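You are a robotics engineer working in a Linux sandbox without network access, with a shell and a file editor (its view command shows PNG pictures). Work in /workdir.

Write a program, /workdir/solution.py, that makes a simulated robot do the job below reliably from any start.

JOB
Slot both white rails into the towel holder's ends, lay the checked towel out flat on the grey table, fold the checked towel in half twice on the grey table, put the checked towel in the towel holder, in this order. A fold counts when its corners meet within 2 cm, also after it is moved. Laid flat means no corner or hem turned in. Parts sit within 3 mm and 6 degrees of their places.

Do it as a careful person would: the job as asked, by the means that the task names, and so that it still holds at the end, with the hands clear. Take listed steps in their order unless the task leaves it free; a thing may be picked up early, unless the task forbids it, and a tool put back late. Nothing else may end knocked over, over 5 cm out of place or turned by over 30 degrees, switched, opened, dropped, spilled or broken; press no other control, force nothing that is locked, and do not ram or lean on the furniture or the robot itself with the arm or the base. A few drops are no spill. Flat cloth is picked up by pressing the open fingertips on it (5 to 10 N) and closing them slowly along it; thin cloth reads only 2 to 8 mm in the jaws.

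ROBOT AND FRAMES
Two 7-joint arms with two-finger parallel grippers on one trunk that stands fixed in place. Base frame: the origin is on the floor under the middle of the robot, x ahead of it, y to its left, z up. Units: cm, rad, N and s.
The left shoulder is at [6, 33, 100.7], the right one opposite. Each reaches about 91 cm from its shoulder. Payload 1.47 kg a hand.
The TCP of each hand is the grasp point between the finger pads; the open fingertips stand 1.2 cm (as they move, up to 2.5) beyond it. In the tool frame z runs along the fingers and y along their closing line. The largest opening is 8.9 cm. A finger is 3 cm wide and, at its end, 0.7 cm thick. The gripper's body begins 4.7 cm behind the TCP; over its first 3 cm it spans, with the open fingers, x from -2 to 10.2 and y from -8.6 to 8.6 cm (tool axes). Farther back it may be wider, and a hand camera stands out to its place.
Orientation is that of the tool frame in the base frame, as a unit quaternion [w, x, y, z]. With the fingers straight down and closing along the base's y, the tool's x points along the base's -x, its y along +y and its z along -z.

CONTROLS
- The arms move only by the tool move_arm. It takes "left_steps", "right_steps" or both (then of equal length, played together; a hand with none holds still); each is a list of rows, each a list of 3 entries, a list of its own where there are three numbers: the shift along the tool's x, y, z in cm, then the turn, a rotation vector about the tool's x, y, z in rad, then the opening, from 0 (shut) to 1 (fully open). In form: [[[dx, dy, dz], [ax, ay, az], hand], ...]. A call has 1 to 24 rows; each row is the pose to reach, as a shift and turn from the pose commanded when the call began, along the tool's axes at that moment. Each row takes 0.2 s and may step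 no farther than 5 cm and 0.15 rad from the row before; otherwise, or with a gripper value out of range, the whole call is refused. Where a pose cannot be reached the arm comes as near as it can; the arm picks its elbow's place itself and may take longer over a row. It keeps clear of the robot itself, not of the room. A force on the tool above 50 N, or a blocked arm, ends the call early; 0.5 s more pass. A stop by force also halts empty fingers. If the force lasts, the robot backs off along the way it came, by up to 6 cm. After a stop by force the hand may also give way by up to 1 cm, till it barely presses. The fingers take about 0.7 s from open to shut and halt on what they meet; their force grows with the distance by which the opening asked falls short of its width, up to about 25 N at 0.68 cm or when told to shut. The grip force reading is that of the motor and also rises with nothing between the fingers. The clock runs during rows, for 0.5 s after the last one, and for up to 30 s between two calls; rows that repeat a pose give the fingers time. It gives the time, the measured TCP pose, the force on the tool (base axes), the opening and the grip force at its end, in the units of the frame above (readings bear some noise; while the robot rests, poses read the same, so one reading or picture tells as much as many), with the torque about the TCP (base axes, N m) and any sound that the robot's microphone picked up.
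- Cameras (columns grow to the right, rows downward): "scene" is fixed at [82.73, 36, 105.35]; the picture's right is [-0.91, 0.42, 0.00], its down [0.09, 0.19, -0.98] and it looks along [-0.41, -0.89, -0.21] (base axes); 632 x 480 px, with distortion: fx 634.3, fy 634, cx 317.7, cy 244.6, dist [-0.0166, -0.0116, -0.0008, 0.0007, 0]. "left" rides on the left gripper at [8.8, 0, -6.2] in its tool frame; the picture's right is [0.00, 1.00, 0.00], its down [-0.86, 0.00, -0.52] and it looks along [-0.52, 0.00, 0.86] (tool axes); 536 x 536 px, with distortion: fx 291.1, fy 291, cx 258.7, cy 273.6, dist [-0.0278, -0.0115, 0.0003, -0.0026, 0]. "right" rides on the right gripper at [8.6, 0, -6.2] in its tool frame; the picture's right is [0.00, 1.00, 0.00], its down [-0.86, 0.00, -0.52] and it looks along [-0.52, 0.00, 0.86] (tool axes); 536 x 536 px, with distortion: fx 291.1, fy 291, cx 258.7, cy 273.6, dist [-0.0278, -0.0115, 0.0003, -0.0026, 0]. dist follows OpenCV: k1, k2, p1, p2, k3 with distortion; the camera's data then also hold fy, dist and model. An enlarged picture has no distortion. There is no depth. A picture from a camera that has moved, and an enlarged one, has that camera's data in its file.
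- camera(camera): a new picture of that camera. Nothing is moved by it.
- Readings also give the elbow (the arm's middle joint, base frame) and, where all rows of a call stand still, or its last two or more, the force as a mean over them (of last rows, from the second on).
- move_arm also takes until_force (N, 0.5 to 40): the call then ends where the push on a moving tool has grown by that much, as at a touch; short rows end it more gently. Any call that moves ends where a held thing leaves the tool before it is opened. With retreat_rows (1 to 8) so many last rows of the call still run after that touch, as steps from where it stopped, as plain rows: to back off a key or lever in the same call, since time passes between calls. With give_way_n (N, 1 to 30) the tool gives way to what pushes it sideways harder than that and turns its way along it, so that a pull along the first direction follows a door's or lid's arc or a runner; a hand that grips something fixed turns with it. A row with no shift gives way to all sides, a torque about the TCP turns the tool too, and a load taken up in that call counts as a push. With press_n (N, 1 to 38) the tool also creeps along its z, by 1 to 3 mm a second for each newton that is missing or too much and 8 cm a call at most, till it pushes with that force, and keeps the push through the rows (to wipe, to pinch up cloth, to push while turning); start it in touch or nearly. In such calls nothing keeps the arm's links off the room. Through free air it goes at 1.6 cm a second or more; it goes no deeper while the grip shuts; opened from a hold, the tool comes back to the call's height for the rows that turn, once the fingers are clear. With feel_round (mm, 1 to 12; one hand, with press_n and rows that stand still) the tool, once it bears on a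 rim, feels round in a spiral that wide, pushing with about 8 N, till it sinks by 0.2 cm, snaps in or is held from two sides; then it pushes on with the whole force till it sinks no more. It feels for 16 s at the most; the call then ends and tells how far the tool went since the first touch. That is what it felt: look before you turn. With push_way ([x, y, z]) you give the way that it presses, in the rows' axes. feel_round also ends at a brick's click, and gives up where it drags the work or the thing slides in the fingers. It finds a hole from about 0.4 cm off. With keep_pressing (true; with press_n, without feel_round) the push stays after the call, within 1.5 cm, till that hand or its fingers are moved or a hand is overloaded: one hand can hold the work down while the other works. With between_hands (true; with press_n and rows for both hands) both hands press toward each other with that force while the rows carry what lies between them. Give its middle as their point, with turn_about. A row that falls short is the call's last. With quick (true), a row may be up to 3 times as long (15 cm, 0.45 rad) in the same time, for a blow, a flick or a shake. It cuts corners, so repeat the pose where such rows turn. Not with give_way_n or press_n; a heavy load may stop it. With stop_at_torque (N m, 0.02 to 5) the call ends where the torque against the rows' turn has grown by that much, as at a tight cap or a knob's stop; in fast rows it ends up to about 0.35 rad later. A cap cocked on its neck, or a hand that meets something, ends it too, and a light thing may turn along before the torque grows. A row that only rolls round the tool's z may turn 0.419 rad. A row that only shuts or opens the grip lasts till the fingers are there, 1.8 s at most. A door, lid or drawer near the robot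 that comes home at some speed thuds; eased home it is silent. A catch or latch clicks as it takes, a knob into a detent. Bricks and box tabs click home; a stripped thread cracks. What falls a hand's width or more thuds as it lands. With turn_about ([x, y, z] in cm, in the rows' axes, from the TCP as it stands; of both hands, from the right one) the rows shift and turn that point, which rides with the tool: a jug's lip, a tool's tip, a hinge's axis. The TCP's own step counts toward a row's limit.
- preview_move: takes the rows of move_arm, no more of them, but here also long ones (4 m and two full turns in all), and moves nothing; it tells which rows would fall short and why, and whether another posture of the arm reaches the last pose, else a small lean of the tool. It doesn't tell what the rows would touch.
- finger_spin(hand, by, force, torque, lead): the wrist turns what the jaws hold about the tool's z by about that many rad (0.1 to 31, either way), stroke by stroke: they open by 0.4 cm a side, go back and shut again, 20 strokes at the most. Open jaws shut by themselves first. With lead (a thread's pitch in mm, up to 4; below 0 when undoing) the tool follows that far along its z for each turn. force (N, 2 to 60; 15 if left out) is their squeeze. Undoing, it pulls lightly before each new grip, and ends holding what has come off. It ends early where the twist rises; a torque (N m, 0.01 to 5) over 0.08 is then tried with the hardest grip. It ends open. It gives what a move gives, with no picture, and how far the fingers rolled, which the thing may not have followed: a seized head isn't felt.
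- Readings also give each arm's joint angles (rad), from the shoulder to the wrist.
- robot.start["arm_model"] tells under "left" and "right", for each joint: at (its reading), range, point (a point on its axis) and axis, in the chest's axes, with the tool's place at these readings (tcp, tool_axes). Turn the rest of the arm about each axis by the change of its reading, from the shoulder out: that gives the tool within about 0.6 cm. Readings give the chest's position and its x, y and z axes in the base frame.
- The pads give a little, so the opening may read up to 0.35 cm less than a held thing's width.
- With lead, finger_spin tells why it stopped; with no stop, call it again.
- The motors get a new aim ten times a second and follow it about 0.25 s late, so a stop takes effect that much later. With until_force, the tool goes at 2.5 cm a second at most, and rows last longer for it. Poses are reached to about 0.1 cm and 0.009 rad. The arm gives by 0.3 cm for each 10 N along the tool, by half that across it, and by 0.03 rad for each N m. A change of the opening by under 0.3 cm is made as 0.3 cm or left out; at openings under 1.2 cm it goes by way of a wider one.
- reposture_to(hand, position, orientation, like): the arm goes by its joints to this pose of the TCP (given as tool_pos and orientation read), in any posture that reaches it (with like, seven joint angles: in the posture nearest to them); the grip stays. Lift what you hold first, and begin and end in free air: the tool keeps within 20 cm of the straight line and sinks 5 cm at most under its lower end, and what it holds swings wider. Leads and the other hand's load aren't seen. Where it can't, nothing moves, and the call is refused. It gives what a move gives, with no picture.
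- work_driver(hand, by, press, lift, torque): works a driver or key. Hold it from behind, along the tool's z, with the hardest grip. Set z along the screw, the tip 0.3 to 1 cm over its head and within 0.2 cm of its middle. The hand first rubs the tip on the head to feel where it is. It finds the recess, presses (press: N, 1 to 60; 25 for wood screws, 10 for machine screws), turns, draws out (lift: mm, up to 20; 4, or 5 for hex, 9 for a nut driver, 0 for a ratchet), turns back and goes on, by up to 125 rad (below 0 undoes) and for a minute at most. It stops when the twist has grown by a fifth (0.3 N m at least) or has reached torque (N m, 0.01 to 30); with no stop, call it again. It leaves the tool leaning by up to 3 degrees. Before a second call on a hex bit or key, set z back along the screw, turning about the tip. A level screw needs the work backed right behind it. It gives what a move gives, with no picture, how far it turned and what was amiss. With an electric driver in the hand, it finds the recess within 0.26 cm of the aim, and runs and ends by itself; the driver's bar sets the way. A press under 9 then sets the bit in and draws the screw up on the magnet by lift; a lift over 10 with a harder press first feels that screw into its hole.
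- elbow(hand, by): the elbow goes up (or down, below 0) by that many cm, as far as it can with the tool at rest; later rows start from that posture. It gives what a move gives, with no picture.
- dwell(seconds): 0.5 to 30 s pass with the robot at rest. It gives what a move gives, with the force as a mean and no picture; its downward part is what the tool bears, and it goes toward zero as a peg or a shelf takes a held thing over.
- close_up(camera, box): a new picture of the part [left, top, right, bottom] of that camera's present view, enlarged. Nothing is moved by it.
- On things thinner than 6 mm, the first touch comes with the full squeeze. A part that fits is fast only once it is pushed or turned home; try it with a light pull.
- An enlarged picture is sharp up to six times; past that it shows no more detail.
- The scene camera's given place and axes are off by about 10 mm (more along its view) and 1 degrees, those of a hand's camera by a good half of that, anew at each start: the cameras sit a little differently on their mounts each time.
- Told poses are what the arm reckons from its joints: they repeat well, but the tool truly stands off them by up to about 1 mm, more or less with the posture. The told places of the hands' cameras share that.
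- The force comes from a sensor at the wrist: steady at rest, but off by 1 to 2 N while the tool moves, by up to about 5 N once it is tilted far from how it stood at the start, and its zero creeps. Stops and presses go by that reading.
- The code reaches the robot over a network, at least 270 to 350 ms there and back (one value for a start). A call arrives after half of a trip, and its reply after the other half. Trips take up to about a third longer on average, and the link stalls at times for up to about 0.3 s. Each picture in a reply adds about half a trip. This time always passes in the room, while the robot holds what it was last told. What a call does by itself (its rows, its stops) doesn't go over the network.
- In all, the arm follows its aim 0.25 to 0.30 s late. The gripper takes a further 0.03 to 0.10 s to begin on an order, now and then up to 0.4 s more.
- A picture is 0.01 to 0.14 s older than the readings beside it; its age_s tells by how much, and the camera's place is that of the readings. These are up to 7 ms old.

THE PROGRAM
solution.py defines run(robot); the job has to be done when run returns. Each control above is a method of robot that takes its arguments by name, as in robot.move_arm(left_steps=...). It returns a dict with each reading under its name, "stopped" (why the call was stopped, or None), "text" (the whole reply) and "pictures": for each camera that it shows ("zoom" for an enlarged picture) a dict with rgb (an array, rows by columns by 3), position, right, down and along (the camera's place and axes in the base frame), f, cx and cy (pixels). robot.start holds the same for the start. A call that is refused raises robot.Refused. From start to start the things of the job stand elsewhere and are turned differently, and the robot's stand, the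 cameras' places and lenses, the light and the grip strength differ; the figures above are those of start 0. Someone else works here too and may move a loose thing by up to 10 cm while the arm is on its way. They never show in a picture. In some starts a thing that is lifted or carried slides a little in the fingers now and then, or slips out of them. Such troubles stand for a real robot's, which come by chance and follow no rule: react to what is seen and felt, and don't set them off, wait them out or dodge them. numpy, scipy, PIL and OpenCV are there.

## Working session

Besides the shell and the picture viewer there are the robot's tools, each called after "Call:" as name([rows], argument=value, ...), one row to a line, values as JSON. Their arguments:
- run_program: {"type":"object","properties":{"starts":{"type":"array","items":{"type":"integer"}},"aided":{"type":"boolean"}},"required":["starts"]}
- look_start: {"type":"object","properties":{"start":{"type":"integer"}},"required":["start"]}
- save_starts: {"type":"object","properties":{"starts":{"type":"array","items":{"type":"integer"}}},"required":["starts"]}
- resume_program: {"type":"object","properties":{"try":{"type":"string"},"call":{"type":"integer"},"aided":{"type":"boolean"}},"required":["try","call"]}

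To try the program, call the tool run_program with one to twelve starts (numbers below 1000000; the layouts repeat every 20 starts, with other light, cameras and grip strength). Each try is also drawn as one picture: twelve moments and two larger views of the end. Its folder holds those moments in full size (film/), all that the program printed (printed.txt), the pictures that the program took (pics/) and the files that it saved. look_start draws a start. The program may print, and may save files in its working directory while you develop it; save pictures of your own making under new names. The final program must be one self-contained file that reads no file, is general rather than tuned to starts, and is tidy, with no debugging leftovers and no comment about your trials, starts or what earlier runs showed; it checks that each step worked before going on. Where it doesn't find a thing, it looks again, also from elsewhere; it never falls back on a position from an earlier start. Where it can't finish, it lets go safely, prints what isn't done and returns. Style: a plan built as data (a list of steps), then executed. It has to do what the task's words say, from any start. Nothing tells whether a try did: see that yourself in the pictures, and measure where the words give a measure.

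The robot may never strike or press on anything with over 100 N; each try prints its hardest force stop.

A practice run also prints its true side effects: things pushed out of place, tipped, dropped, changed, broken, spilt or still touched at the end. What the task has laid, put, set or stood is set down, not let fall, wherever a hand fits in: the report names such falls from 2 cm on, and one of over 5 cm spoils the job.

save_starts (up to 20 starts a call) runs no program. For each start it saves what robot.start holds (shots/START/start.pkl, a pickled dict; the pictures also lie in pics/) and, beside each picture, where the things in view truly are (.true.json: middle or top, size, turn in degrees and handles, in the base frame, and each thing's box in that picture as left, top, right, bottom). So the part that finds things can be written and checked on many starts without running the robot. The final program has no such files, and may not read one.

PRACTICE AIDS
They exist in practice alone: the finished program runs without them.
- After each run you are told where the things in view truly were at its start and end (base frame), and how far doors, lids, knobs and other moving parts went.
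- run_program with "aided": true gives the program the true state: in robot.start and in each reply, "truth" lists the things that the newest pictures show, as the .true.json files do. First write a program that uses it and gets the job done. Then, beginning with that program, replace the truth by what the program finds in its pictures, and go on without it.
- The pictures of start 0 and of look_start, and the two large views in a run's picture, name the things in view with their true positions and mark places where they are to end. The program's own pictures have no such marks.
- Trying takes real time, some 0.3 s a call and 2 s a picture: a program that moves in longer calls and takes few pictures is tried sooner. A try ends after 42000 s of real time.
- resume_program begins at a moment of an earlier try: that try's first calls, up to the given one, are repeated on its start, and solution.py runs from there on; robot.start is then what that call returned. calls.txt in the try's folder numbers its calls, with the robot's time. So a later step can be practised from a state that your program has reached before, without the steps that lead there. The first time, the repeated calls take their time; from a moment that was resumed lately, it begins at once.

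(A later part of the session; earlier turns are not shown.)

```bash
cd /workdir; cat src/00_head.py src/10_arms.py src/20_view.py
```

```text
"""Slot two rails into a towel holder, spread a towel, fold it twice and lay it in the holder.

Lengths are in cm, angles in rad, forces in N; places are in the robot's base frame.
"""
import collections
import contextlib
import itertools
import math
from dataclasses import dataclass, replace
from functools import partial
from typing import Callable

import cv2
import numpy as np
from scipy import ndimage, optimize
from scipy.spatial.transform import Rotation

PI = math.pi
HANDS = ("left", "right")
TABLE_Z = 74.0


class Trouble(Exception):
    """A step did not go as planned."""


class Slipped(Trouble):
    """A hand has lost what it held."""


class Missed(Trouble):
    """The jaws have shut without what they were to take."""


class OutOfReach(Trouble):
    """An arm has stopped short of its pose."""


def unit(v):
    v = np.asarray(v, float)
    return v / np.linalg.norm(v)


def heading(angle):
    return np.array([math.cos(angle), math.sin(angle)])


def angle_of(v):
    return math.atan2(v[1], v[0])


def left_of(v):
    return np.array([-v[1], v[0]])


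def at_height(xy, z):
    xy = np.asarray(xy, float)[..., :2]
    return np.concatenate([xy, np.full(xy.shape[:-1] + (1,), float(z))], axis=-1)


def nearest_turn(angle, near, period=PI):
    """The angle, give or take whole periods, that lies closest to near."""
    return angle + period * round((near - angle) / period)


def excess(value, least, most):
    """How far a value lies outside a range."""
    return abs(value - np.clip(value, least, most))


def rectangle(centre, angle, length, width):
    along = heading(angle)
    signs = np.array([[1, 1], [-1, 1], [-1, -1], [1, -1]]) / 2
    return np.asarray(centre)[:2] + signs[:, :1] * length * along + signs[:, 1:] * width * left_of(along)


# ---------------------------------------------------------------- arms

SHOULDER = {"left": np.array([6.0, 33.0, 100.7]), "right": np.array([6.0, -33.0, 100.7])}
WRIST_BACK, WRIST_ASIDE, WRIST_RANGE = 24.68, 7.6, 63.8
FULL_GAP, FINGER_WIDTH, FINGER_THICKNESS = 8.89, 3.0, 0.7
ROWS_PER_CALL = 24
ROW_TURN = 0.135


def orientation(yaw, lean=(0.0, 0.0)):
    """Tool axes with the fingers down, turned by yaw and then leant toward the given (x, y).

    At yaw 0 the jaws close along y and the camera is on the robot's side.
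    """
    tip = Rotation.from_rotvec([lean[1], -lean[0], 0.0])
    return (tip * Rotation.from_euler("z", yaw)).as_matrix() @ np.diag([-1.0, 1.0, -1.0])


def outward(hand, pos):
    return unit(np.asarray(pos)[:2] - SHOULDER[hand][:2])


def easy_yaw(hand, pos):
    """The yaw in the middle of the wrist's range."""
    return angle_of(outward(hand, pos)) + PI


def closing_yaw(hand, pos, line):
    """The easier of the two yaws that close the jaws along this line."""
    return nearest_turn(angle_of(line) - PI / 2, easy_yaw(hand, pos))


def stretch(hand, pos, axes):
    """How far the wrist is from the shoulder in this pose."""
    span = np.asarray(pos) - WRIST_BACK * axes[:, 2] - SHOULDER[hand]
    along = span @ axes[:, 2]
    return math.hypot(along, math.sqrt(max(span @ span - along**2, 0.0)) - WRIST_ASIDE)


def lean_to_reach(hand, pos, lean=(0.0, 0.0), way=None, limit=WRIST_RANGE):
    """The given lean, with as little added along way (default: outward) as brings pos into reach."""
    out = outward(hand, pos)
    way = out if way is None else unit(way) * math.copysign(1.0, np.dot(way, out))
    lean = np.asarray(lean, float)
    amounts = np.arange(0.0, 1.8, 0.01)
    spans = []
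    for amount in amounts:
        spans.append(stretch(hand, pos, orientation(0.0, lean + amount * way)))
        if spans[-1] <= limit:
            break
    return lean + amounts[int(np.argmin(spans))] * way


def tip_length(gap):
    """How far the fingertips stand beyond the TCP at this opening."""
    return 2.5 - 0.0155 * gap**2


@dataclass
class Aim:
    """Where a hand is to go. A yaw or gap of None stays as it is."""
    pos: np.ndarray
    yaw: float = None
    gap: float = None
    lean: tuple = (0.0, 0.0)

    @classmethod
    def of(cls, pos, axes):
        fingers = axes[:, 2]
        sideways = np.linalg.norm(fingers[:2])
        lean = fingers[:2] * math.atan2(sideways, -fingers[2]) / max(sideways, 1e-9)
        turn = orientation(0.0, lean).T @ axes
        return cls(pos, -math.atan2(turn[1, 0], turn[0, 0]), None, lean)


def fingertips_at(hand, point, yaw, gap=None, lean=(0.0, 0.0)):
    """The pose that has the fingertips over this point, with their lowest edge at its height.

    Near the table the hand leans for reach across its closing line, so that both fingers stay level.
    """
    pos, length = np.asarray(point, float) + [0, 0, 2.5], tip_length(gap or 0.0)
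    half_size = np.array([FINGER_WIDTH / 2, (gap or 0.0) / 2 + FINGER_THICKNESS])
    low = point[2] < TABLE_Z + 10 and abs(heading(yaw) @ outward(hand, pos)) > 0.5
    for _ in range(3):
        full_lean = lean_to_reach(hand, pos, lean, heading(yaw) if low else None)
        axes = orientation(yaw, full_lean)
        pos = point - length * axes[:, 2] + [0, 0, half_size @ abs(axes[2, :2])]
    return Aim(pos, yaw, gap, full_lean)


PARKED = {"left": Aim(np.array([28.0, 38.0, 108.0]), PI, FULL_GAP),
          "right": Aim(np.array([21.0, -66.0, 108.0]), PI, FULL_GAP)}


class Arms:
    """Moves the hands along straight legs and keeps their latest readings."""

    def __init__(self, robot):
        self.robot = robot
        self.readings = dict(robot.start)
        self.gap = {hand: self.width(hand) for hand in HANDS}
        self.holding = set()

    def call(self, control, **arguments):
        try:
            reply = getattr(self.robot, control)(**arguments)
        except self.robot.Refused as refusal:
            raise Trouble(f"{control} was refused: {refusal}") from refusal
        if control != "preview_move":
            self.readings.update(reply)
        return reply

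    def pos(self, hand):
        return np.array(self.readings[hand + "_tool_pos"], float)

    def axes(self, hand):
        w, x, y, z = self.readings[hand + "_orientation"]
        return Rotation.from_quat([x, y, z, w]).as_matrix()

    def width(self, hand):
        return self.readings[hand + "_gripper_width"]

    def force(self, hand):
        return np.array(self.readings[hand + "_wrist_force"], float)

    def here(self, hand):
        """The present pose as an Aim."""
        aim = Aim.of(self.pos(hand), self.axes(hand))
        roll = self.readings[hand + "_joint angles"][6] * (1 if hand == "left" else -1)
        return replace(aim, yaw=nearest_turn(aim.yaw, easy_yaw(hand, aim.pos) + roll, 2 * PI), gap=self.gap[hand])

    def _frames(self, legs, step):
        """Poses, one for each row, that lead through the legs; a leg maps hands to Aims."""
        last = {hand: self.here(hand) for leg in legs for hand in leg}
        frames = []
        for leg in legs:
            goal = dict(last)
            for hand, aim in leg.items():
                pos = np.asarray(aim.pos, float)
                yaw = last[hand].yaw if aim.yaw is None else aim.yaw
                goal[hand] = Aim(pos, nearest_turn(yaw, easy_yaw(hand, pos), 2 * PI),
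                                 last[hand].gap if aim.gap is None else aim.gap, lean_to_reach(hand, pos, aim.lean))
            count = max(max(np.linalg.norm(goal[hand].pos - last[hand].pos) / step,
                            math.hypot(goal[hand].yaw - last[hand].yaw,
                                       np.linalg.norm(goal[hand].lean - last[hand].lean)) / ROW_TURN, 1)
                        for hand in goal)
            while True:
                part = [{hand: self._between(hand, last[hand], goal[hand], share) for hand in goal}
                        for share in np.linspace(0, 1, math.ceil(count) + 1)]
                turns = [Rotation.from_matrix(a[hand][1].T @ b[hand][1]).magnitude()
                         for a, b in zip(part, part[1:]) for hand in goal]
                if max(turns) <= ROW_TURN or count > 150:
                    break
                count *= 1.15
            frames += part[1:]
            last = goal
        return frames

    @staticmethod
    def _between(hand, start, end, share):
        pos = start.pos + share * (end.pos - start.pos)
        lean = lean_to_reach(hand, pos, start.lean + share * (end.lean - start.lean), limit=WRIST_RANGE + 0.7)
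        return pos, orientation(start.yaw + share * (end.yaw - start.yaw), lean), end.gap

    def _rows(self, frames):
        rows = {}
        for hand in frames[0]:
            pos, axes = self.pos(hand), self.axes(hand)
            rows[hand + "_steps"] = [
                [(axes.T @ (p - pos)).tolist(), Rotation.from_matrix(axes.T @ r).as_rotvec().tolist(),
                 float(np.clip(gap / FULL_GAP, 0, 1))] for p, r, gap in (frame[hand] for frame in frames)]
        return rows

    def play(self, frames, **options):
        """Runs the frames. True if they all ran, False if a touch that was asked for ended them."""
        while frames:
            part, frames = frames[:ROWS_PER_CALL], frames[ROWS_PER_CALL:]
            reply = self.call("move_arm", **self._rows(part), **options)
            self.gap.update({hand: frame[2] for hand, frame in part[-1].items()})
            stopped = reply["stopped"]
            if stopped and "left the tool" in stopped:
                if any(f"{hand} hand" in stopped for hand in self.holding):
                    raise Slipped(stopped)
                away = [sum(np.linalg.norm(f[hand][0] - self.pos(hand)) +
                            10 * np.linalg.norm(f[hand][1] - self.axes(hand)) for hand in f) for f in part]
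                frames = part[int(np.argmin(away)):] + frames
            elif stopped and "until_force" in options and "limit" not in stopped:
                return False
            elif stopped:
                raise Trouble(stopped)
            elif "out of reach" in reply["text"]:
                if any(np.linalg.norm(f[0] - self.pos(hand)) > 1.0 for hand, f in part[-1].items()):
                    raise OutOfReach(next(line for line in reply["text"].splitlines() if "out of reach" in line))
        return True

    def go(self, *legs, step=4.5, rest=0, **options):
        """Moves through the legs, at most step a row, then rests for so many rows."""
        frames = self._frames(legs, step)
        return self.play(frames + frames[-1:] * rest, **options)

    def step_through(self, legs, **options):
        """Moves through the legs with one row for each."""
        self.play([{hand: (aim.pos, orientation(aim.yaw, aim.lean), aim.gap) for hand, aim in leg.items()} for leg in legs], **options)

    def can_go(self, *legs):
        frames = self._frames(legs, 4.5)
        keep = np.unique(np.linspace(0, len(frames) - 1, ROWS_PER_CALL).round().astype(int))
        return "every row is in reach" in self.call("preview_move", **self._rows([frames[i] for i in keep]))

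    def shifted(self, hand, shift, gap=None):
        here = self.here(hand)
        return replace(here, pos=here.pos + shift, gap=gap)

    def fingertips(self, hand):
        return self.pos(hand) + tip_length(self.width(hand)) * self.axes(hand)[:, 2]


# ---------------------------------------------------------------- pictures

LENS = np.array([8.6, 0.0, -6.4])
CLEAR_TILT = 0.27
CLEAR_WAY = np.array([-math.sin(CLEAR_TILT), 0.0, math.cos(CLEAR_TILT)])


def tone(colours):
    red, green, blue = np.moveaxis(np.log(colours + 4.0), -1, 0)
    return np.stack([red - green, green - blue, green], axis=-1)


class View:
    """A picture of a hand camera. mount (a turn and a shift in the camera's axes) corrects its stated place."""

    def __init__(self, picture, mount, hand_open=True):
        self.hand_open = hand_open
        self.rgb = np.asarray(picture["rgb"])
        self.mount = mount
        self.stated_place = np.array(picture["position"], float)
        self.stated_axes = np.array([picture["right"], picture["down"], picture["along"]], float).T
        self.focal = np.array([picture["f"], picture.get("fy", picture["f"])], float)
        self.middle = np.array([picture["cx"], picture["cy"]], float)
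        self.dist = np.array(picture.get("dist", np.zeros(5)), float)
        tones = tone(self.rgb[:int(self.middle[1]):4, ::4].astype(np.float32)).reshape(-1, 3)
        pale = tones[(tones[:, 0] < 0.13) & (abs(tones[:, 1] - 0.1) < 0.17) & (tones[:, 2] > 4.4)]
        self.table_tone = np.median(pale if len(pale) else tones, axis=0)

    def pose(self, mount=None):
        mount = self.mount if mount is None else mount
        return (self.stated_place + self.stated_axes @ mount[3:],
                self.stated_axes @ Rotation.from_rotvec(mount[:3]).as_matrix())

    def project(self, points, mount=None):
        place, axes = self.pose(mount)
        local = (points - place) @ axes
        x, y = np.moveaxis(np.clip(local[..., :2] / np.maximum(local[..., 2:], 1e-3), -1.3, 1.3), -1, 0)
        k1, k2, p1, p2, k3 = self.dist
        r2 = x * x + y * y
        scale = 1 + r2 * (k1 + r2 * (k2 + r2 * k3))
        bent = np.stack([x * scale + 2 * p1 * x * y + p2 * (r2 + 2 * x * x),
                         y * scale + p1 * (r2 + 2 * y * y) + 2 * p2 * x * y], axis=-1)
        return bent * self.focal + self.middle

    def clear(self, pixels):
        """Which pixels lie inside the picture and beside the hand."""
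        height, width = self.rgb.shape[:2]
        x, y = np.moveaxis((pixels - self.middle) / self.focal, -1, 0)
        inside = (pixels > 2).all(-1) & (pixels[..., 0] < width - 3) & (pixels[..., 1] < height - 3)
        beside = abs(x) < 0.27 if self.hand_open else (abs(x) < 0.14) | (abs(x) > 0.42)
        return inside & ((y < 0.13) | (beside & (y < 0.62)))

    def colours(self, pixels):
        pixels = pixels.astype(np.float32)
        return cv2.remap(self.rgb.astype(np.float32), pixels[..., 0], pixels[..., 1], cv2.INTER_LINEAR,
                         borderMode=cv2.BORDER_REPLICATE)

    def tones(self, points):
        """Redness, yellowness and lightness against the table at a grid of points, and which are in view."""
        pixels = self.project(points)
        return tone(self.colours(pixels)) - self.table_tone, self.clear(pixels)


class Eye:
    """The right hand's camera."""

    def __init__(self, arms):
        self.arms = arms
        self.mount = np.zeros(6)

    def snap(self):
        picture = self.arms.call("camera", camera="right")["pictures"]["right"]
        return View(picture, self.mount, self.arms.width("right") > 8)

    @staticmethod
    def aim_at(target, distance, yaw):
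        """A pose that has the target amid the clear part of the picture, as steeply as the arm can."""
        for slant in np.arange(0.0, 1.0, 0.05):
            lean = -CLEAR_TILT * heading(yaw) + slant * outward("right", target)
            axes = orientation(yaw, lean)
            pos = np.asarray(target) - axes @ (distance * CLEAR_WAY + LENS)
            if stretch("right", pos, axes) <= WRIST_RANGE:
                break
        return Aim(pos, yaw, FULL_GAP, lean)

    def look(self, target, distance, yaw=PI / 2):
        """A picture of the target, from as near to the chosen pose as the arm comes."""
        with contextlib.suppress(OutOfReach):
            self.arms.go({"right": self.aim_at(at_height(target, TABLE_Z), distance, yaw)}, rest=1)
        return self.snap()


class Chart:
    """A square grid over the table, for pictures redrawn as if from straight above. Rows run along x."""

    def __init__(self, centre, half, cell):
        self.cell = cell
        self.origin = np.asarray(centre, float)[:2] - half
        self.size = int(2 * half / cell) + 1
        self.points = self.origin + cell * np.moveaxis(np.indices((self.size, self.size)), 0, -1)

    def draw(self, view, z=TABLE_Z):
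        return view.tones(at_height(self.points, z))

    def place(self, pixels):
        """Table coordinates of OpenCV points."""
        return self.origin + self.cell * np.asarray(pixels, float)[..., ::-1]

    def pixel(self, points):
        return ((np.asarray(points, float)[..., :2] - self.origin) / self.cell)[..., ::-1]

    def disc(self, radius):
        size = 2 * max(1, round(radius / self.cell)) + 1
        return cv2.getStructuringElement(cv2.MORPH_ELLIPSE, (size, size))

    def tidy(self, mask, close, clean):
        """The mask with gaps up to one radius closed and specks up to the other removed."""
        mask = cv2.morphologyEx(mask.astype(np.uint8), cv2.MORPH_CLOSE, self.disc(close))
        return cv2.morphologyEx(mask, cv2.MORPH_OPEN, self.disc(clean)) > 0

    def grown(self, mask, radius):
        return cv2.dilate(mask.astype(np.uint8), self.disc(radius)) > 0

    def patches(self, mask, least_area):
        """The connected parts of a mask, largest first."""
        labels, count = ndimage.label(mask)
        areas = np.bincount(labels.ravel(), minlength=count + 1)[1:] * self.cell**2
        return [labels == k + 1 for k in np.argsort(-areas) if areas[k] >= least_area]

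    def box_round(self, mask):
        """Centre, direction of the long side, length and width of the least rectangle round a mask."""
        corners = cv2.boxPoints(cv2.minAreaRect(self.points[mask].astype(np.float32))).astype(float)
        short, long = sorted([corners[1] - corners[0], corners[2] - corners[1]], key=np.linalg.norm)
        return corners.mean(0), angle_of(long), np.linalg.norm(long), np.linalg.norm(short)

    def fill(self, polygon):
        mask = np.zeros((self.size, self.size), np.uint8)
        cv2.fillPoly(mask, [np.int32(np.round(self.pixel(polygon) * 16))], 1, shift=4)
        return mask > 0
```

```bash
cd /workdir; cat src/50_cloth.py src/70_folds.py
```

```text
# ---------------------------------------------------------------- seeing the towel and the free table

TOWEL_LENGTH, TOWEL_WIDTH = 47.2, 33.2
CLOTH_Z = TABLE_Z + 0.2
OUTLINE_STEP = 0.15
TRUE_CORNER = 1.5


def is_yellow(tones):
    return (tones[..., 1] > 0.38) & (tones[..., 1] > 1.9 * tones[..., 0])


def fit_line(points):
    """A point on the line through the points, its direction from the first to the last, and their scatter."""
    middle = points.mean(0)
    _, spread, ways = np.linalg.svd(points - middle, full_matrices=False)
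    return middle, ways[0] * math.copysign(1.0, ways[0] @ (points[-1] - points[0])), spread[1] / math.sqrt(len(points))


def crossing(one, other):
    """Where two lines, each a point and a direction, meet."""
    return one[0] + one[1] * ((other[0] - one[0]) @ left_of(other[1])) / (one[1] @ left_of(other[1]) + 1e-9)


@dataclass
class Corner:
    """A pointed place of the towel's outline; its edges lead anticlockwise and clockwise from the tip.

    The lower the flaw, the more it looks like a true corner that lies flat.
    """
    tip: np.ndarray
    edges: np.ndarray
    flaw: float

    @property
    def inward(self):
        return unit(self.edges.sum(0))


class Cloth:
    """The towel as one picture shows it, taken to lie at height z."""

    def __init__(self, view, near, z=CLOTH_Z):
        self.chart = chart = Chart(near, 42, 0.14)
        self.tones, seen = chart.draw(view, z)
        self.yellow = is_yellow(self.tones) & seen
        warmth = ndimage.gaussian_filter(self.tones[..., 0] + self.tones[..., 1], 0.7)
        striped = (warmth > 0.13) & (self.tones[..., 0] < 0.18) & chart.grown(self.yellow, 1.2) & seen
        mask = (striped | self.yellow) & (warmth > cv2.dilate(warmth, chart.disc(0.3)) / 2)
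        patches = chart.patches(chart.tidy(mask, 0.55, 0.15), 25)
        if not patches:
            raise Trouble("the towel is not in sight")
        self.mask = ndimage.binary_fill_holes(patches[0])
        self.area = self.mask.sum() * chart.cell**2
        self.centre = chart.points[self.mask].mean(0)
        self.unseen = chart.grown(~seen, 0.8)
        self.whole = not (self.mask & self.unseen).any()
        self.outline = self._trace()

    def _trace(self):
        """Evenly spaced points round the towel, anticlockwise."""
        contour = max(cv2.findContours(self.mask.astype(np.uint8), cv2.RETR_EXTERNAL, cv2.CHAIN_APPROX_NONE)[0], key=len)
        points = ndimage.gaussian_filter1d(self.chart.place(contour[:, 0]), 1.2, axis=0, mode="wrap")
        if cv2.contourArea(points.astype(np.float32), oriented=True) < 0:
            points = points[::-1]
        run = np.concatenate([[0], np.cumsum(np.linalg.norm(np.diff(points, axis=0), axis=1))])
        return np.stack([np.interp(np.arange(0, run[-1], OUTLINE_STEP), run, column) for column in points.T], axis=1)

    def at(self, layer, points):
        column, row = np.moveaxis(np.clip(self.chart.pixel(points).round().astype(int), 0, self.chart.size - 1), -1, 0)
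        return layer[row, column]

    def corners(self):
        """The pointed places of the outline, the most corner-like first."""
        span = round(2.5 / OUTLINE_STEP)
        before, after = self.outline - np.roll(self.outline, span, 0), np.roll(self.outline, -span, 0) - self.outline
        turns = np.arctan2(before[:, 0] * after[:, 1] - before[:, 1] * after[:, 0], (before * after).sum(1))
        peaks = np.flatnonzero((turns > 0.7) & (turns == ndimage.maximum_filter1d(turns, 2 * span, mode="wrap")))
        return sorted((self._corner(k) for k in peaks if not self.at(self.unseen, self.outline[k])),
                      key=lambda corner: corner.flaw)

    def _corner(self, index):
        """A true corner is square and sharp, and holds one plain, evenly lit check with a stripe on each side."""
        steps = np.arange(round(0.7 / OUTLINE_STEP), round(5.5 / OUTLINE_STEP))
        lines = [fit_line(self.outline.take(index + side * steps, axis=0, mode="wrap")) for side in (1, -1)]
        edges, tip = np.array([line[1] for line in lines]), self.outline[index]
        bluntness = np.linalg.norm(crossing(*lines) - tip)
        if bluntness < 1.2:
            tip = crossing(*lines)
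        grid = tip + np.moveaxis(np.meshgrid(*[np.arange(1.2, 6.7, 0.2)] * 2, indexing="ij"), 0, -1) @ edges
        yellow, light = self.at(self.yellow, grid), self.at(self.tones[..., 2], grid)
        flaws = [abs(edges[0] @ edges[1]) / 0.4, max(line[2] for line in lines) / 0.3, bluntness / 1.5,
                 (1 - yellow[:12, :12].mean()) / 0.2, light[:12, :12].std() / 0.15,
                 yellow[12:, :12].mean(1).min(), yellow[:12, 12:].mean(0).min()]
        return Corner(tip, edges, float(np.linalg.norm(flaws)))

    def tip_toward(self, way):
        """The most corner-like place at the end of the towel that reaches farthest this way."""
        tip = self.outline[np.argmax(self.outline @ way)]
        for corner in self.corners():
            if (tip - corner.tip) @ way < (6 if corner.flaw < TRUE_CORNER else 1.5):
                return corner
        around = self.chart.points[self.mask]
        inward = angle_of(around[np.linalg.norm(around - tip, axis=1) < 6].mean(0) - tip)
        return Corner(tip, np.array([heading(inward - PI / 4), heading(inward + PI / 4)]), 3.0)

    def side_line(self, start, way, length):
        """The line that fits the outline beside a stretch from start along way, and how far the outline covers that."""
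        offsets = self.outline - start
        along = offsets @ way
        near = np.flatnonzero((along > 1) & (along < length) & (abs(offsets @ left_of(way)) < 0.7 + 0.12 * along))
        if len(near) < 10:
            return (start, way, math.inf), 0.0
        return fit_line(self.outline[near[np.argsort(along[near])]]), len(near) * OUTLINE_STEP

    def hem_toward(self, way):
        """The middle of a hem that lies open this way, facing outward, or None. One of its corners may be turned in."""
        for corner, side in itertools.product(self.corners(), (1, -1)):
            along = corner.edges[0 if side > 0 else 1]
            if corner.flaw > TRUE_CORNER or side * left_of(along) @ way > -0.75:
                continue
            (point, along, scatter), covered = self.side_line(corner.tip, along, TOWEL_WIDTH - 6)
            outward = -side * left_of(along)
            start = point + along * ((corner.tip - point) @ along)
            band = self.outline[abs((self.outline - start) @ outward + 4) < 4] - start
            width = (band @ along).max()
            log("hem?", corner.tip, corner.flaw, scatter, covered, width)
            if scatter < 0.45 and covered > TOWEL_WIDTH - 12 and -2.6 < width - TOWEL_WIDTH < 1.5:
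                return Spot(start + along * TOWEL_WIDTH / 2, angle_of(outward))
        return None

    def gap_to(self, point):
        return np.linalg.norm(self.outline - point, axis=1).min()

    def quadrangle(self):
        """The corners of the four-sided figure that fits the outline, anticlockwise from the start of a long side.

        Also gives how far the outline strays from that figure.
        """
        corners = rectangle(*self.chart.box_round(self.mask))
        for _ in range(3):
            lines = []
            for start, end in zip(corners, np.roll(corners, -1, 0)):
                along = (self.outline - start) @ unit(end - start)
                aside = abs((self.outline - start) @ left_of(unit(end - start)))
                near = (along > 1.5) & (along < np.linalg.norm(end - start) - 1.5) & (aside < 4)
                if near.sum() < 10:
                    return corners, math.inf
                lines.append(fit_line(self.outline[near]))
            corners = np.array([crossing(lines[k - 1], lines[k]) for k in range(4)])
        border = np.concatenate([np.linspace(start, end, 40) for start, end in zip(corners, np.roll(corners, -1, 0))])
        gaps = np.linalg.norm(border[:, None] - self.outline, axis=2)
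        return corners, max(gaps.min(1).max(), gaps.min(0).max() - 0.3)


@dataclass
class Spot:
    """A place on the table with a direction that counts as ahead."""
    centre: np.ndarray
    angle: float

    def at(self, ahead, left=0.0):
        return self.centre + ahead * heading(self.angle) + left * left_of(heading(self.angle))

    def moved(self, ahead, left=0.0):
        return Spot(self.at(ahead, left), self.angle)

    def locate(self, point):
        """How far ahead and to the left a point lies."""
        offset = np.asarray(point)[:2] - self.centre
        return offset @ heading(self.angle), offset @ left_of(heading(self.angle))

    def border(self, behind, ahead, right, left):
        corners = [self.at(-behind, -right), self.at(ahead, -right), self.at(ahead, left), self.at(-behind, left)]
        return np.concatenate([np.linspace(corners[k - 1], corners[k], 24) for k in range(4)])


class Table:
    """Where the table top is free, as far as it has been seen."""

    def __init__(self, views, near, holder):
        self.chart = chart = Chart(near, 52, 0.5)
        seen_at_all, taken = np.zeros((2, chart.size, chart.size), bool)
        edges = []
        for view in views:
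            tones, seen = chart.draw(view)
            towel = chart.grown(chart.tidy(is_yellow(tones) & seen, 1.0, 0.5), 2.0)
            taken |= seen & ~towel & (np.linalg.norm(tones[..., :2], axis=-1) > 0.17)
            seen_at_all |= seen
            edges += self._edges(tones, seen & ~towel, near)
        if not edges:
            raise Trouble("the table's edge is not in sight")
        self.edge = max(edges)
        taken = chart.tidy(taken, 1.0, 1.0) | ~seen_at_all
        box = chart.fill(rectangle(holder.centre, holder.angle, *HOLDER_SIZE[:2]))
        brink = chart.points[..., 0] < self.edge
        tall = taken & seen_at_all & ~chart.grown(box, 6) & ~chart.grown(brink, 2)
        self._to = {"anything": self._distances(taken | box | brink), "low things": self._distances(tall | box),
                    "tall things": self._distances(tall)}

    def _edges(self, tones, seen, near):
        """The x of every long, sharp step between the robot and the given place; the last is the table's edge."""
        steps = np.linalg.norm(tones[3:] - tones[:-3], axis=-1)
        steps = ndimage.maximum_filter1d(steps, 3, axis=0)
        usable = seen[3:] & seen[:-3] & (abs(self.chart.points[3:, :, 1] - near[1]) < 22)
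        return [x for x, row, use in zip(self.chart.points[:, 0, 0], steps, usable)
                if x < near[0] - 10 and use.sum() > 50 and np.percentile(row[use], 35) > 0.12]

    def _distances(self, taken):
        return self.chart.cell * (ndimage.distance_transform_edt(~taken) - ndimage.distance_transform_edt(taken))

    def room(self, points, to="anything"):
        """How far the points are from things on the table; "anything" takes in the table's edge."""
        column, row = np.moveaxis(np.clip(self.chart.pixel(points).round().astype(int), 0, self.chart.size - 1), -1, 0)
        return self._to[to][row, column]

    def spots(self, turns, zones, spans):
        """Places for a piece of work, the best first, each well apart from the ones before.

        turns is the range of their direction, against the mean direction of the two arms. Each zone names what
        to keep clear of, by how much, and how far the work extends behind, ahead, to the right and to the left.
        Each span names a point of the robot, a point ahead and to the left of the spot, and a range of distances.
        """
        centres = self.chart.points[::2, ::2].reshape(-1, 2)
        centres = centres[self.room(centres) > 8]
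        natural = np.mean([np.arctan2(*(centres - SHOULDER[hand][:2]).T[::-1]) for hand in HANDS], axis=0)
        angles, costs = np.radians(np.arange(-60, 61, 4)), []
        for angle in angles:
            spot = Spot(np.zeros(2), angle)
            cost = 150 * excess(angle - natural, *turns)**2 + 3 * (angle - natural - np.mean(turns))**2
            for to, wanted, extent in zones:
                cost += 40 * np.maximum(1 - self.room(centres[:, None] + spot.border(*extent), to).min(1) / wanted, 0)**2
            for anchor, point, least, most in spans:
                cost += excess(np.linalg.norm(centres + spot.at(*point) - anchor[:2], axis=1), least, most)**2 / 6
            costs.append(cost)
        costs = np.array(costs)
        for _ in range(12):
            k, j = np.unravel_index(costs.argmin(), costs.shape)
            log("spot", centres[j], math.degrees(angles[k]), float(costs[k, j]), [float(self.room(Spot(centres[j], angles[k]).border(*extent), to).min()) for to, _, extent in zones], np.array([np.linalg.norm(Spot(centres[j], angles[k]).at(*point) - anchor[:2]) for anchor, point, _, _ in spans]).round())
            yield Spot(centres[j], angles[k])
            costs[np.hypot(30 * (angles[:, None] - angles[k]), np.linalg.norm(centres - centres[j], axis=1)) < 4] = np.inf


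# ---------------------------------------------------------------- folding and stowing the towel

CREASE_GAP, CREASE_INSET = 4.8, 1.8
RIDGE_LIFT = 4.0
TWO_LAYERS, FOUR_LAYERS = 0.4, 0.44
SCOOP_DEPTH, SCOOP_OUTSIDE, SCOOP_TILT = 4.4, 1.5, 0.06
BRUSH, LOW_LEAN, STOW_LEAN = 11.0, 0.75, 0.35
TRY = {"aside": 0.0, "gap": 4.8, "stow_lean": 1.15, "fling": 0}


@dataclass
class Fold:
    """How a fold is made: the hands pinch the crease at both ends, lift it and lay it down toward the robot.

    turn is the hands' yaw against the way ahead, and landing tells what the place needs where the towel is laid.
    lean is how far the hands lie back as the towel first touches: the less it bends there, the less its layers shift.
    """
    turn: float
    lean: float
    landing: Needs


FIRST_FOLD = Fold(PI / 2, 0.6, Needs(
    (0.5, 1.1),
    (("anything", 3.5, (12, 15, 17, 17)), ("low things", 2, (18, 0, 18, 17)), ("tall things", 2, (22, 20, 25, 17))),
    ((SHOULDER["left"], (10, 0), 40, 67), (SHOULDER["right"], (-10, 0), 34, 67), (SHOULDER["right"], (-19, 15), 28, 99),
     (np.zeros(2), (-19, 15), 28, 99), (SHOULDER["left"], (23, 15), 40, 78), (SHOULDER["right"], (23, -15), 40, 78))))
SECOND_FOLD = Fold(3 * PI / 2, 1.3, Needs(
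    (-0.35, 0.1),
    (("anything", 5, (9, 15, 14, 12)), ("low things", 2, (20, 0, 13, 13)), ("tall things", 2, (22, 9, 13, 21))),
    ((SHOULDER["left"], (20, 10), 40, 77), (SHOULDER["right"], (20, -10), 40, 77), (SHOULDER["left"], (-8, 10), 50, 99),
     (SHOULDER["right"], (-8, -10), 45, 99), (np.zeros(2), (-8, 0), 46, 99))))


class Folder(TowelHands):
    """Folds the flat towel twice and carries it to the holder."""

    def __init__(self, arms, spreader, work):
        super().__init__(arms)
        self.spreader, self.work = spreader, work
        self.landing = self.crease = self.half = self.flap = self.way = None

    def find_crease(self, fold):
        """Finds the line that halves the towel's long sides; gives where the hands are to pinch it, along those sides."""
        corners = self.spreader.cloth.quadrangle()[0]
        ends, sides = (corners[[0, 2]] + corners[[1, 3]]) / 2, corners[[0, 3]] - corners[[1, 2]]
        self.crease = Spot(ends.mean(0), nearest_turn(angle_of(ends[1] - ends[0]) - PI / 2, 0))
        self.half = np.linalg.norm(ends[1] - ends[0]) / 2 - CREASE_INSET
        self.flap = np.linalg.norm(sides, axis=1).mean() / 2
        self.turns = dict.fromkeys(HANDS, fold.turn + nearest_turn(angle_of(sides.sum(0)) - self.crease.angle, 0))
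        log("crease", self.crease.centre, math.degrees(self.crease.angle), "skew", 1000 * (self.turns["left"] - fold.turn))
        self.arms.go(self.pair(self.crease, self.half + 4, 21, gap=CREASE_GAP))
        return {hand: (self.crease.at(0, SIDE[hand] * self.half), self.crease.angle + self.turns[hand]) for hand in HANDS}

    def pinch_single(self):
        self.pinch(self.find_crease(FIRST_FOLD), CREASE_GAP)
        truth('scene')

    def pinch_double(self):
        """Raises a ridge in both layers from the edge where they are joined, and then pinches it at the hems."""
        places = self.find_crease(SECOND_FOLD)
        self.pinch({"right": places["right"]}, CREASE_GAP)
        span = 2 * self.half - 3
        lifted = self.crease.at(0, span - math.sqrt(span**2 - RIDGE_LIFT**2) - self.half)
        self.move({"right": fingertips_at("right", at_height(lifted, TABLE_Z + 0.3 + RIDGE_LIFT), places["right"][1], 0.0)}, step=1.4)
        for wider in (0.0, 0.9, 2.0):
            with contextlib.suppress(Missed):
                self.pinch({"left": places["left"]}, TRY["gap"] + wider, TWO_LAYERS)
                truth('scene')
                return
            truth('scene')
        raise Trouble("the jaws do not catch the lower layer")

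    def fold_path(self, landing, lean):
        """The legs that carry the hanging towel to a landing, those that brush it down there, and those of a jerk.

        The jerk takes up the slack that friction would leave in the outer layers.
        """
        crease, drop, low = self.crease, self.flap - 1.2, min(lean, LOW_LEAN)
        end = landing.moved(-drop / 2)
        start = end.moved(drop + BRUSH + 3)
        carry = [self.pair(Spot(crease.centre + share * (start.centre - crease.centre), crease.angle + share * (start.angle - crease.angle)),
                           self.half, drop + 4, share**2 * lean) for share in np.linspace(0, 1, 5)]
        brush = ((drop + BRUSH + 2, drop + 1.2, lean), (drop + 2, drop - 3.5, lean), (9, 3.5, (lean + low) / 2), (7.5, 1.5, low), (13, 3, low))
        jerk = ((3.5, 2, low), (1.5, 1.2, low), (0.5, 1, low), (0, 0.8, low))
        if TRY["fling"]:
            brush, jerk = brush[:1], ((drop + 2, drop - 5, lean), (9.5, 4, (lean + low) / 2), (7.5, 1.5, low), (7.5, 1.5, low), (10, 2.3, low), (13, 3, low), (13, 3, low)) + jerk
        return carry, *([self.pair(end.moved(ahead), self.half, height, leant) for ahead, height, leant in part] for part in (brush, jerk))

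    def fold(self, fold):
        """Lifts the pinched crease and lays the towel down at the best place that the arms can follow it to."""
        landings = list(self.spreader.table.spots(*fold.landing))
        ways = [(landings[k], fold.lean * (1 - 0.15 * less)) for k, less in
                sorted(itertools.product(range(len(landings)), range(4)), key=lambda way: way[0] + 5 * way[1])]
        self.landing, lean = next((way for way in ways if self.arms.can_go(*sum(self.fold_path(*way), []))), (landings[0], 0.3))
        log("landing", self.landing.centre, math.degrees(self.landing.angle), lean)
        carry, brush, jerk = self.fold_path(self.landing, lean)
        self.move(carry[0], step=2.5)
        truth('scene')
        self.move(*carry[1:], step=2, rest=3)
        truth('scene')
        self.move(*brush, step=2)
        truth('scene')
        self.arms.step_through(jerk, quick=True)
        truth('scene')
        self.leave(HANDS)
        self.spreader.where = self.landing.centre

    def leave(self, hands, gap=1.5):
        """Lets go of a folded edge, and takes the hands straight up from it."""
        arms = self.arms
        self.withdraw(hands, gap)
        with contextlib.suppress(OutOfReach):
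            arms.go({hand: fingertips_at(hand, at_height(arms.fingertips(hand), HOVER_Z + 8), arms.here(hand).yaw, gap) for hand in hands})

    def check(self, length, width, z):
        cloth = self.spreader.observe(36, z)
        corners, stray = cloth.quadrangle()
        sides = np.linalg.norm(corners - np.roll(corners, -1, 0), axis=1)
        box = cloth.chart.box_round(cloth.mask)
        log("folded", sides, stray, box[2:], corners.ravel())
        truth()
        if stray > 3 or box[2] > length + 4 or box[3] > width + 3:
            raise Trouble("the towel's corners do not meet")

    def closed_edge(self):
        """The middle of the folded towel's edge where all layers are joined, facing inward, and its length from there."""
        corners = self.spreader.cloth.quadrangle()[0]
        ends = sorted((corners[[1, 3]] + corners[[2, 0]]) / 2, key=lambda end: self.landing.locate(end)[1])
        return Spot(ends[0], angle_of(ends[1] - ends[0])).moved(0, TRY["aside"]), np.linalg.norm(ends[1] - ends[0])

    def stow_path(self, turn, angle, lean):
        """The legs that lift the folded towel and carry it past the holder, and those that draw it in over a rail.

        It is to point this way there. The hand lies back by lean, so that all layers drape over the fingers alike.
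        """
        edge, length = self.closed_edge()
        drop, low = length - SCOOP_DEPTH, min(lean, STOW_LEAN)
        middle = Spot(self.work.holder.centre[:2], angle).moved(0, TRY["aside"])
        rim, end = middle.moved(SLOT_OFFSET), middle.moved(SCOOP_DEPTH - length / 2 - 0.7)
        first, last = edge.moved(length - 4), rim.moved(5)

        def at(spot, z, leant):
            return {"right": fingertips_at("right", at_height(spot.centre, z), spot.angle + turn, 0.0, leant * heading(spot.angle))}

        swing = nearest_turn(last.angle + turn, easy_yaw("right", last.centre), 2 * PI) - nearest_turn(first.angle + turn, easy_yaw("right", first.centre), 2 * PI)
        carry = [at(Spot(first.centre + share * (last.centre - first.centre), first.angle + share * swing), RIM_Z + drop + 4, lean)
                 for share in np.linspace(0, 1, 7)]
        return ([at(edge.moved(SCOOP_DEPTH + 0.5), TABLE_Z + 4, 0.6 * lean), at(edge.moved(SCOOP_DEPTH + 3), TABLE_Z + 9, lean)] + carry,
                [at(last, RIM_Z + drop - 3, lean), at(rim.moved(-0.33 * drop), RIM_Z + 0.73 * drop, lean),
                 at(rim.moved(-0.65 * drop), RIM_Z + 0.45 * drop, (2 * lean + low) / 3), at(end.moved(4), FLOOR_Z + 3.5, low + 0.15),
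                 at(end.moved(2), FLOOR_Z + 1.6, low), at(end, FLOOR_Z + 1.0, low)])

    def choose_stow(self):
        """The hand's yaw against the towel's length, the way the towel is to point in the holder, and the hand's lean."""
        edge, ways = self.closed_edge()[0], []
        for turn, half_turns, lean in itertools.product((PI / 2, -PI / 2), (0, 1), (TRY["stow_lean"],)):
            way = turn, self.work.holder.angle + half_turns * PI, lean
            aims = [leg["right"] for part in self.stow_path(*way) for leg in part]
            twist = max(abs(nearest_turn(aim.yaw - easy_yaw("right", aim.pos), 0, 2 * PI)) for aim in aims)
            spans = [np.linalg.norm((aim.pos - WRIST_BACK * orientation(aim.yaw, aim.lean)[:, 2] - SHOULDER["right"])[:2]) for aim in aims]
            tight = 1 - self.spreader.table.room(Spot(edge.centre, edge.angle + turn).border(10.5, 4, 9, 9), "tall things").min()
            ways.append((twist**2 + 20 * max(twist - 2.3, 0) + excess(np.array(spans), 28, 62).max()**2 / 30 + 3 * max(tight, 0), way))
        log("stow ways", [(cost, *way) for cost, way in ways])
        return min(ways)[1]

    def scoop(self, turn):
        """Gathers all layers at the closed edge into the right hand: one finger pins them, the other comes from outside."""
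        arms, gap, edge = self.arms, SCOOP_DEPTH + SCOOP_OUTSIDE, self.closed_edge()[0]
        inward, point = heading(edge.angle), edge.at(SCOOP_DEPTH - gap / 2)
        for z, step in ((HOVER_Z, 4.5), (TABLE_Z + 0.5, 1.2)):
            arms.go({"right": fingertips_at("right", at_height(point, z), edge.angle + turn, gap, SCOOP_TILT * inward)}, step=step, rest=1)
        arms.play([{"right": (arms.pos("right"), arms.axes("right"), gap)}] * 4, press_n=PRESS)
        pos, axes = arms.pos("right"), arms.axes("right")
        arms.play([{"right": (pos + at_height(inward * (gap - max(now, 0.8)) / 2, tip_length(now) - tip_length(gap)), axes, now)}
                   for now in [*np.linspace(gap, 1.4, 11)[1:], 0.0]], press_n=PRESS)
        log("scoop", arms.fingertips("right"), arms.width("right"))
        truth('scene')
        if arms.width("right") < FOUR_LAYERS:
            self.leave(["right"], 2.5)
            raise Missed("the jaws did not catch all layers of the folded towel")
        arms.holding.add("right")

    def take_packet(self):
        self.way = self.choose_stow()
        self.scoop(self.way[0])

    def stow(self):
        carry, drape = self.stow_path(*self.way)
        self.move(*carry, step=2.5, rest=3)
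        truth('scene')
        self.move(*drape, step=2)
        truth('scene')
        log("stow force", self.arms.force("right"))
        self.leave(["right"], 2.5)
        self.spreader.where = self.work.holder.centre[:2]
```

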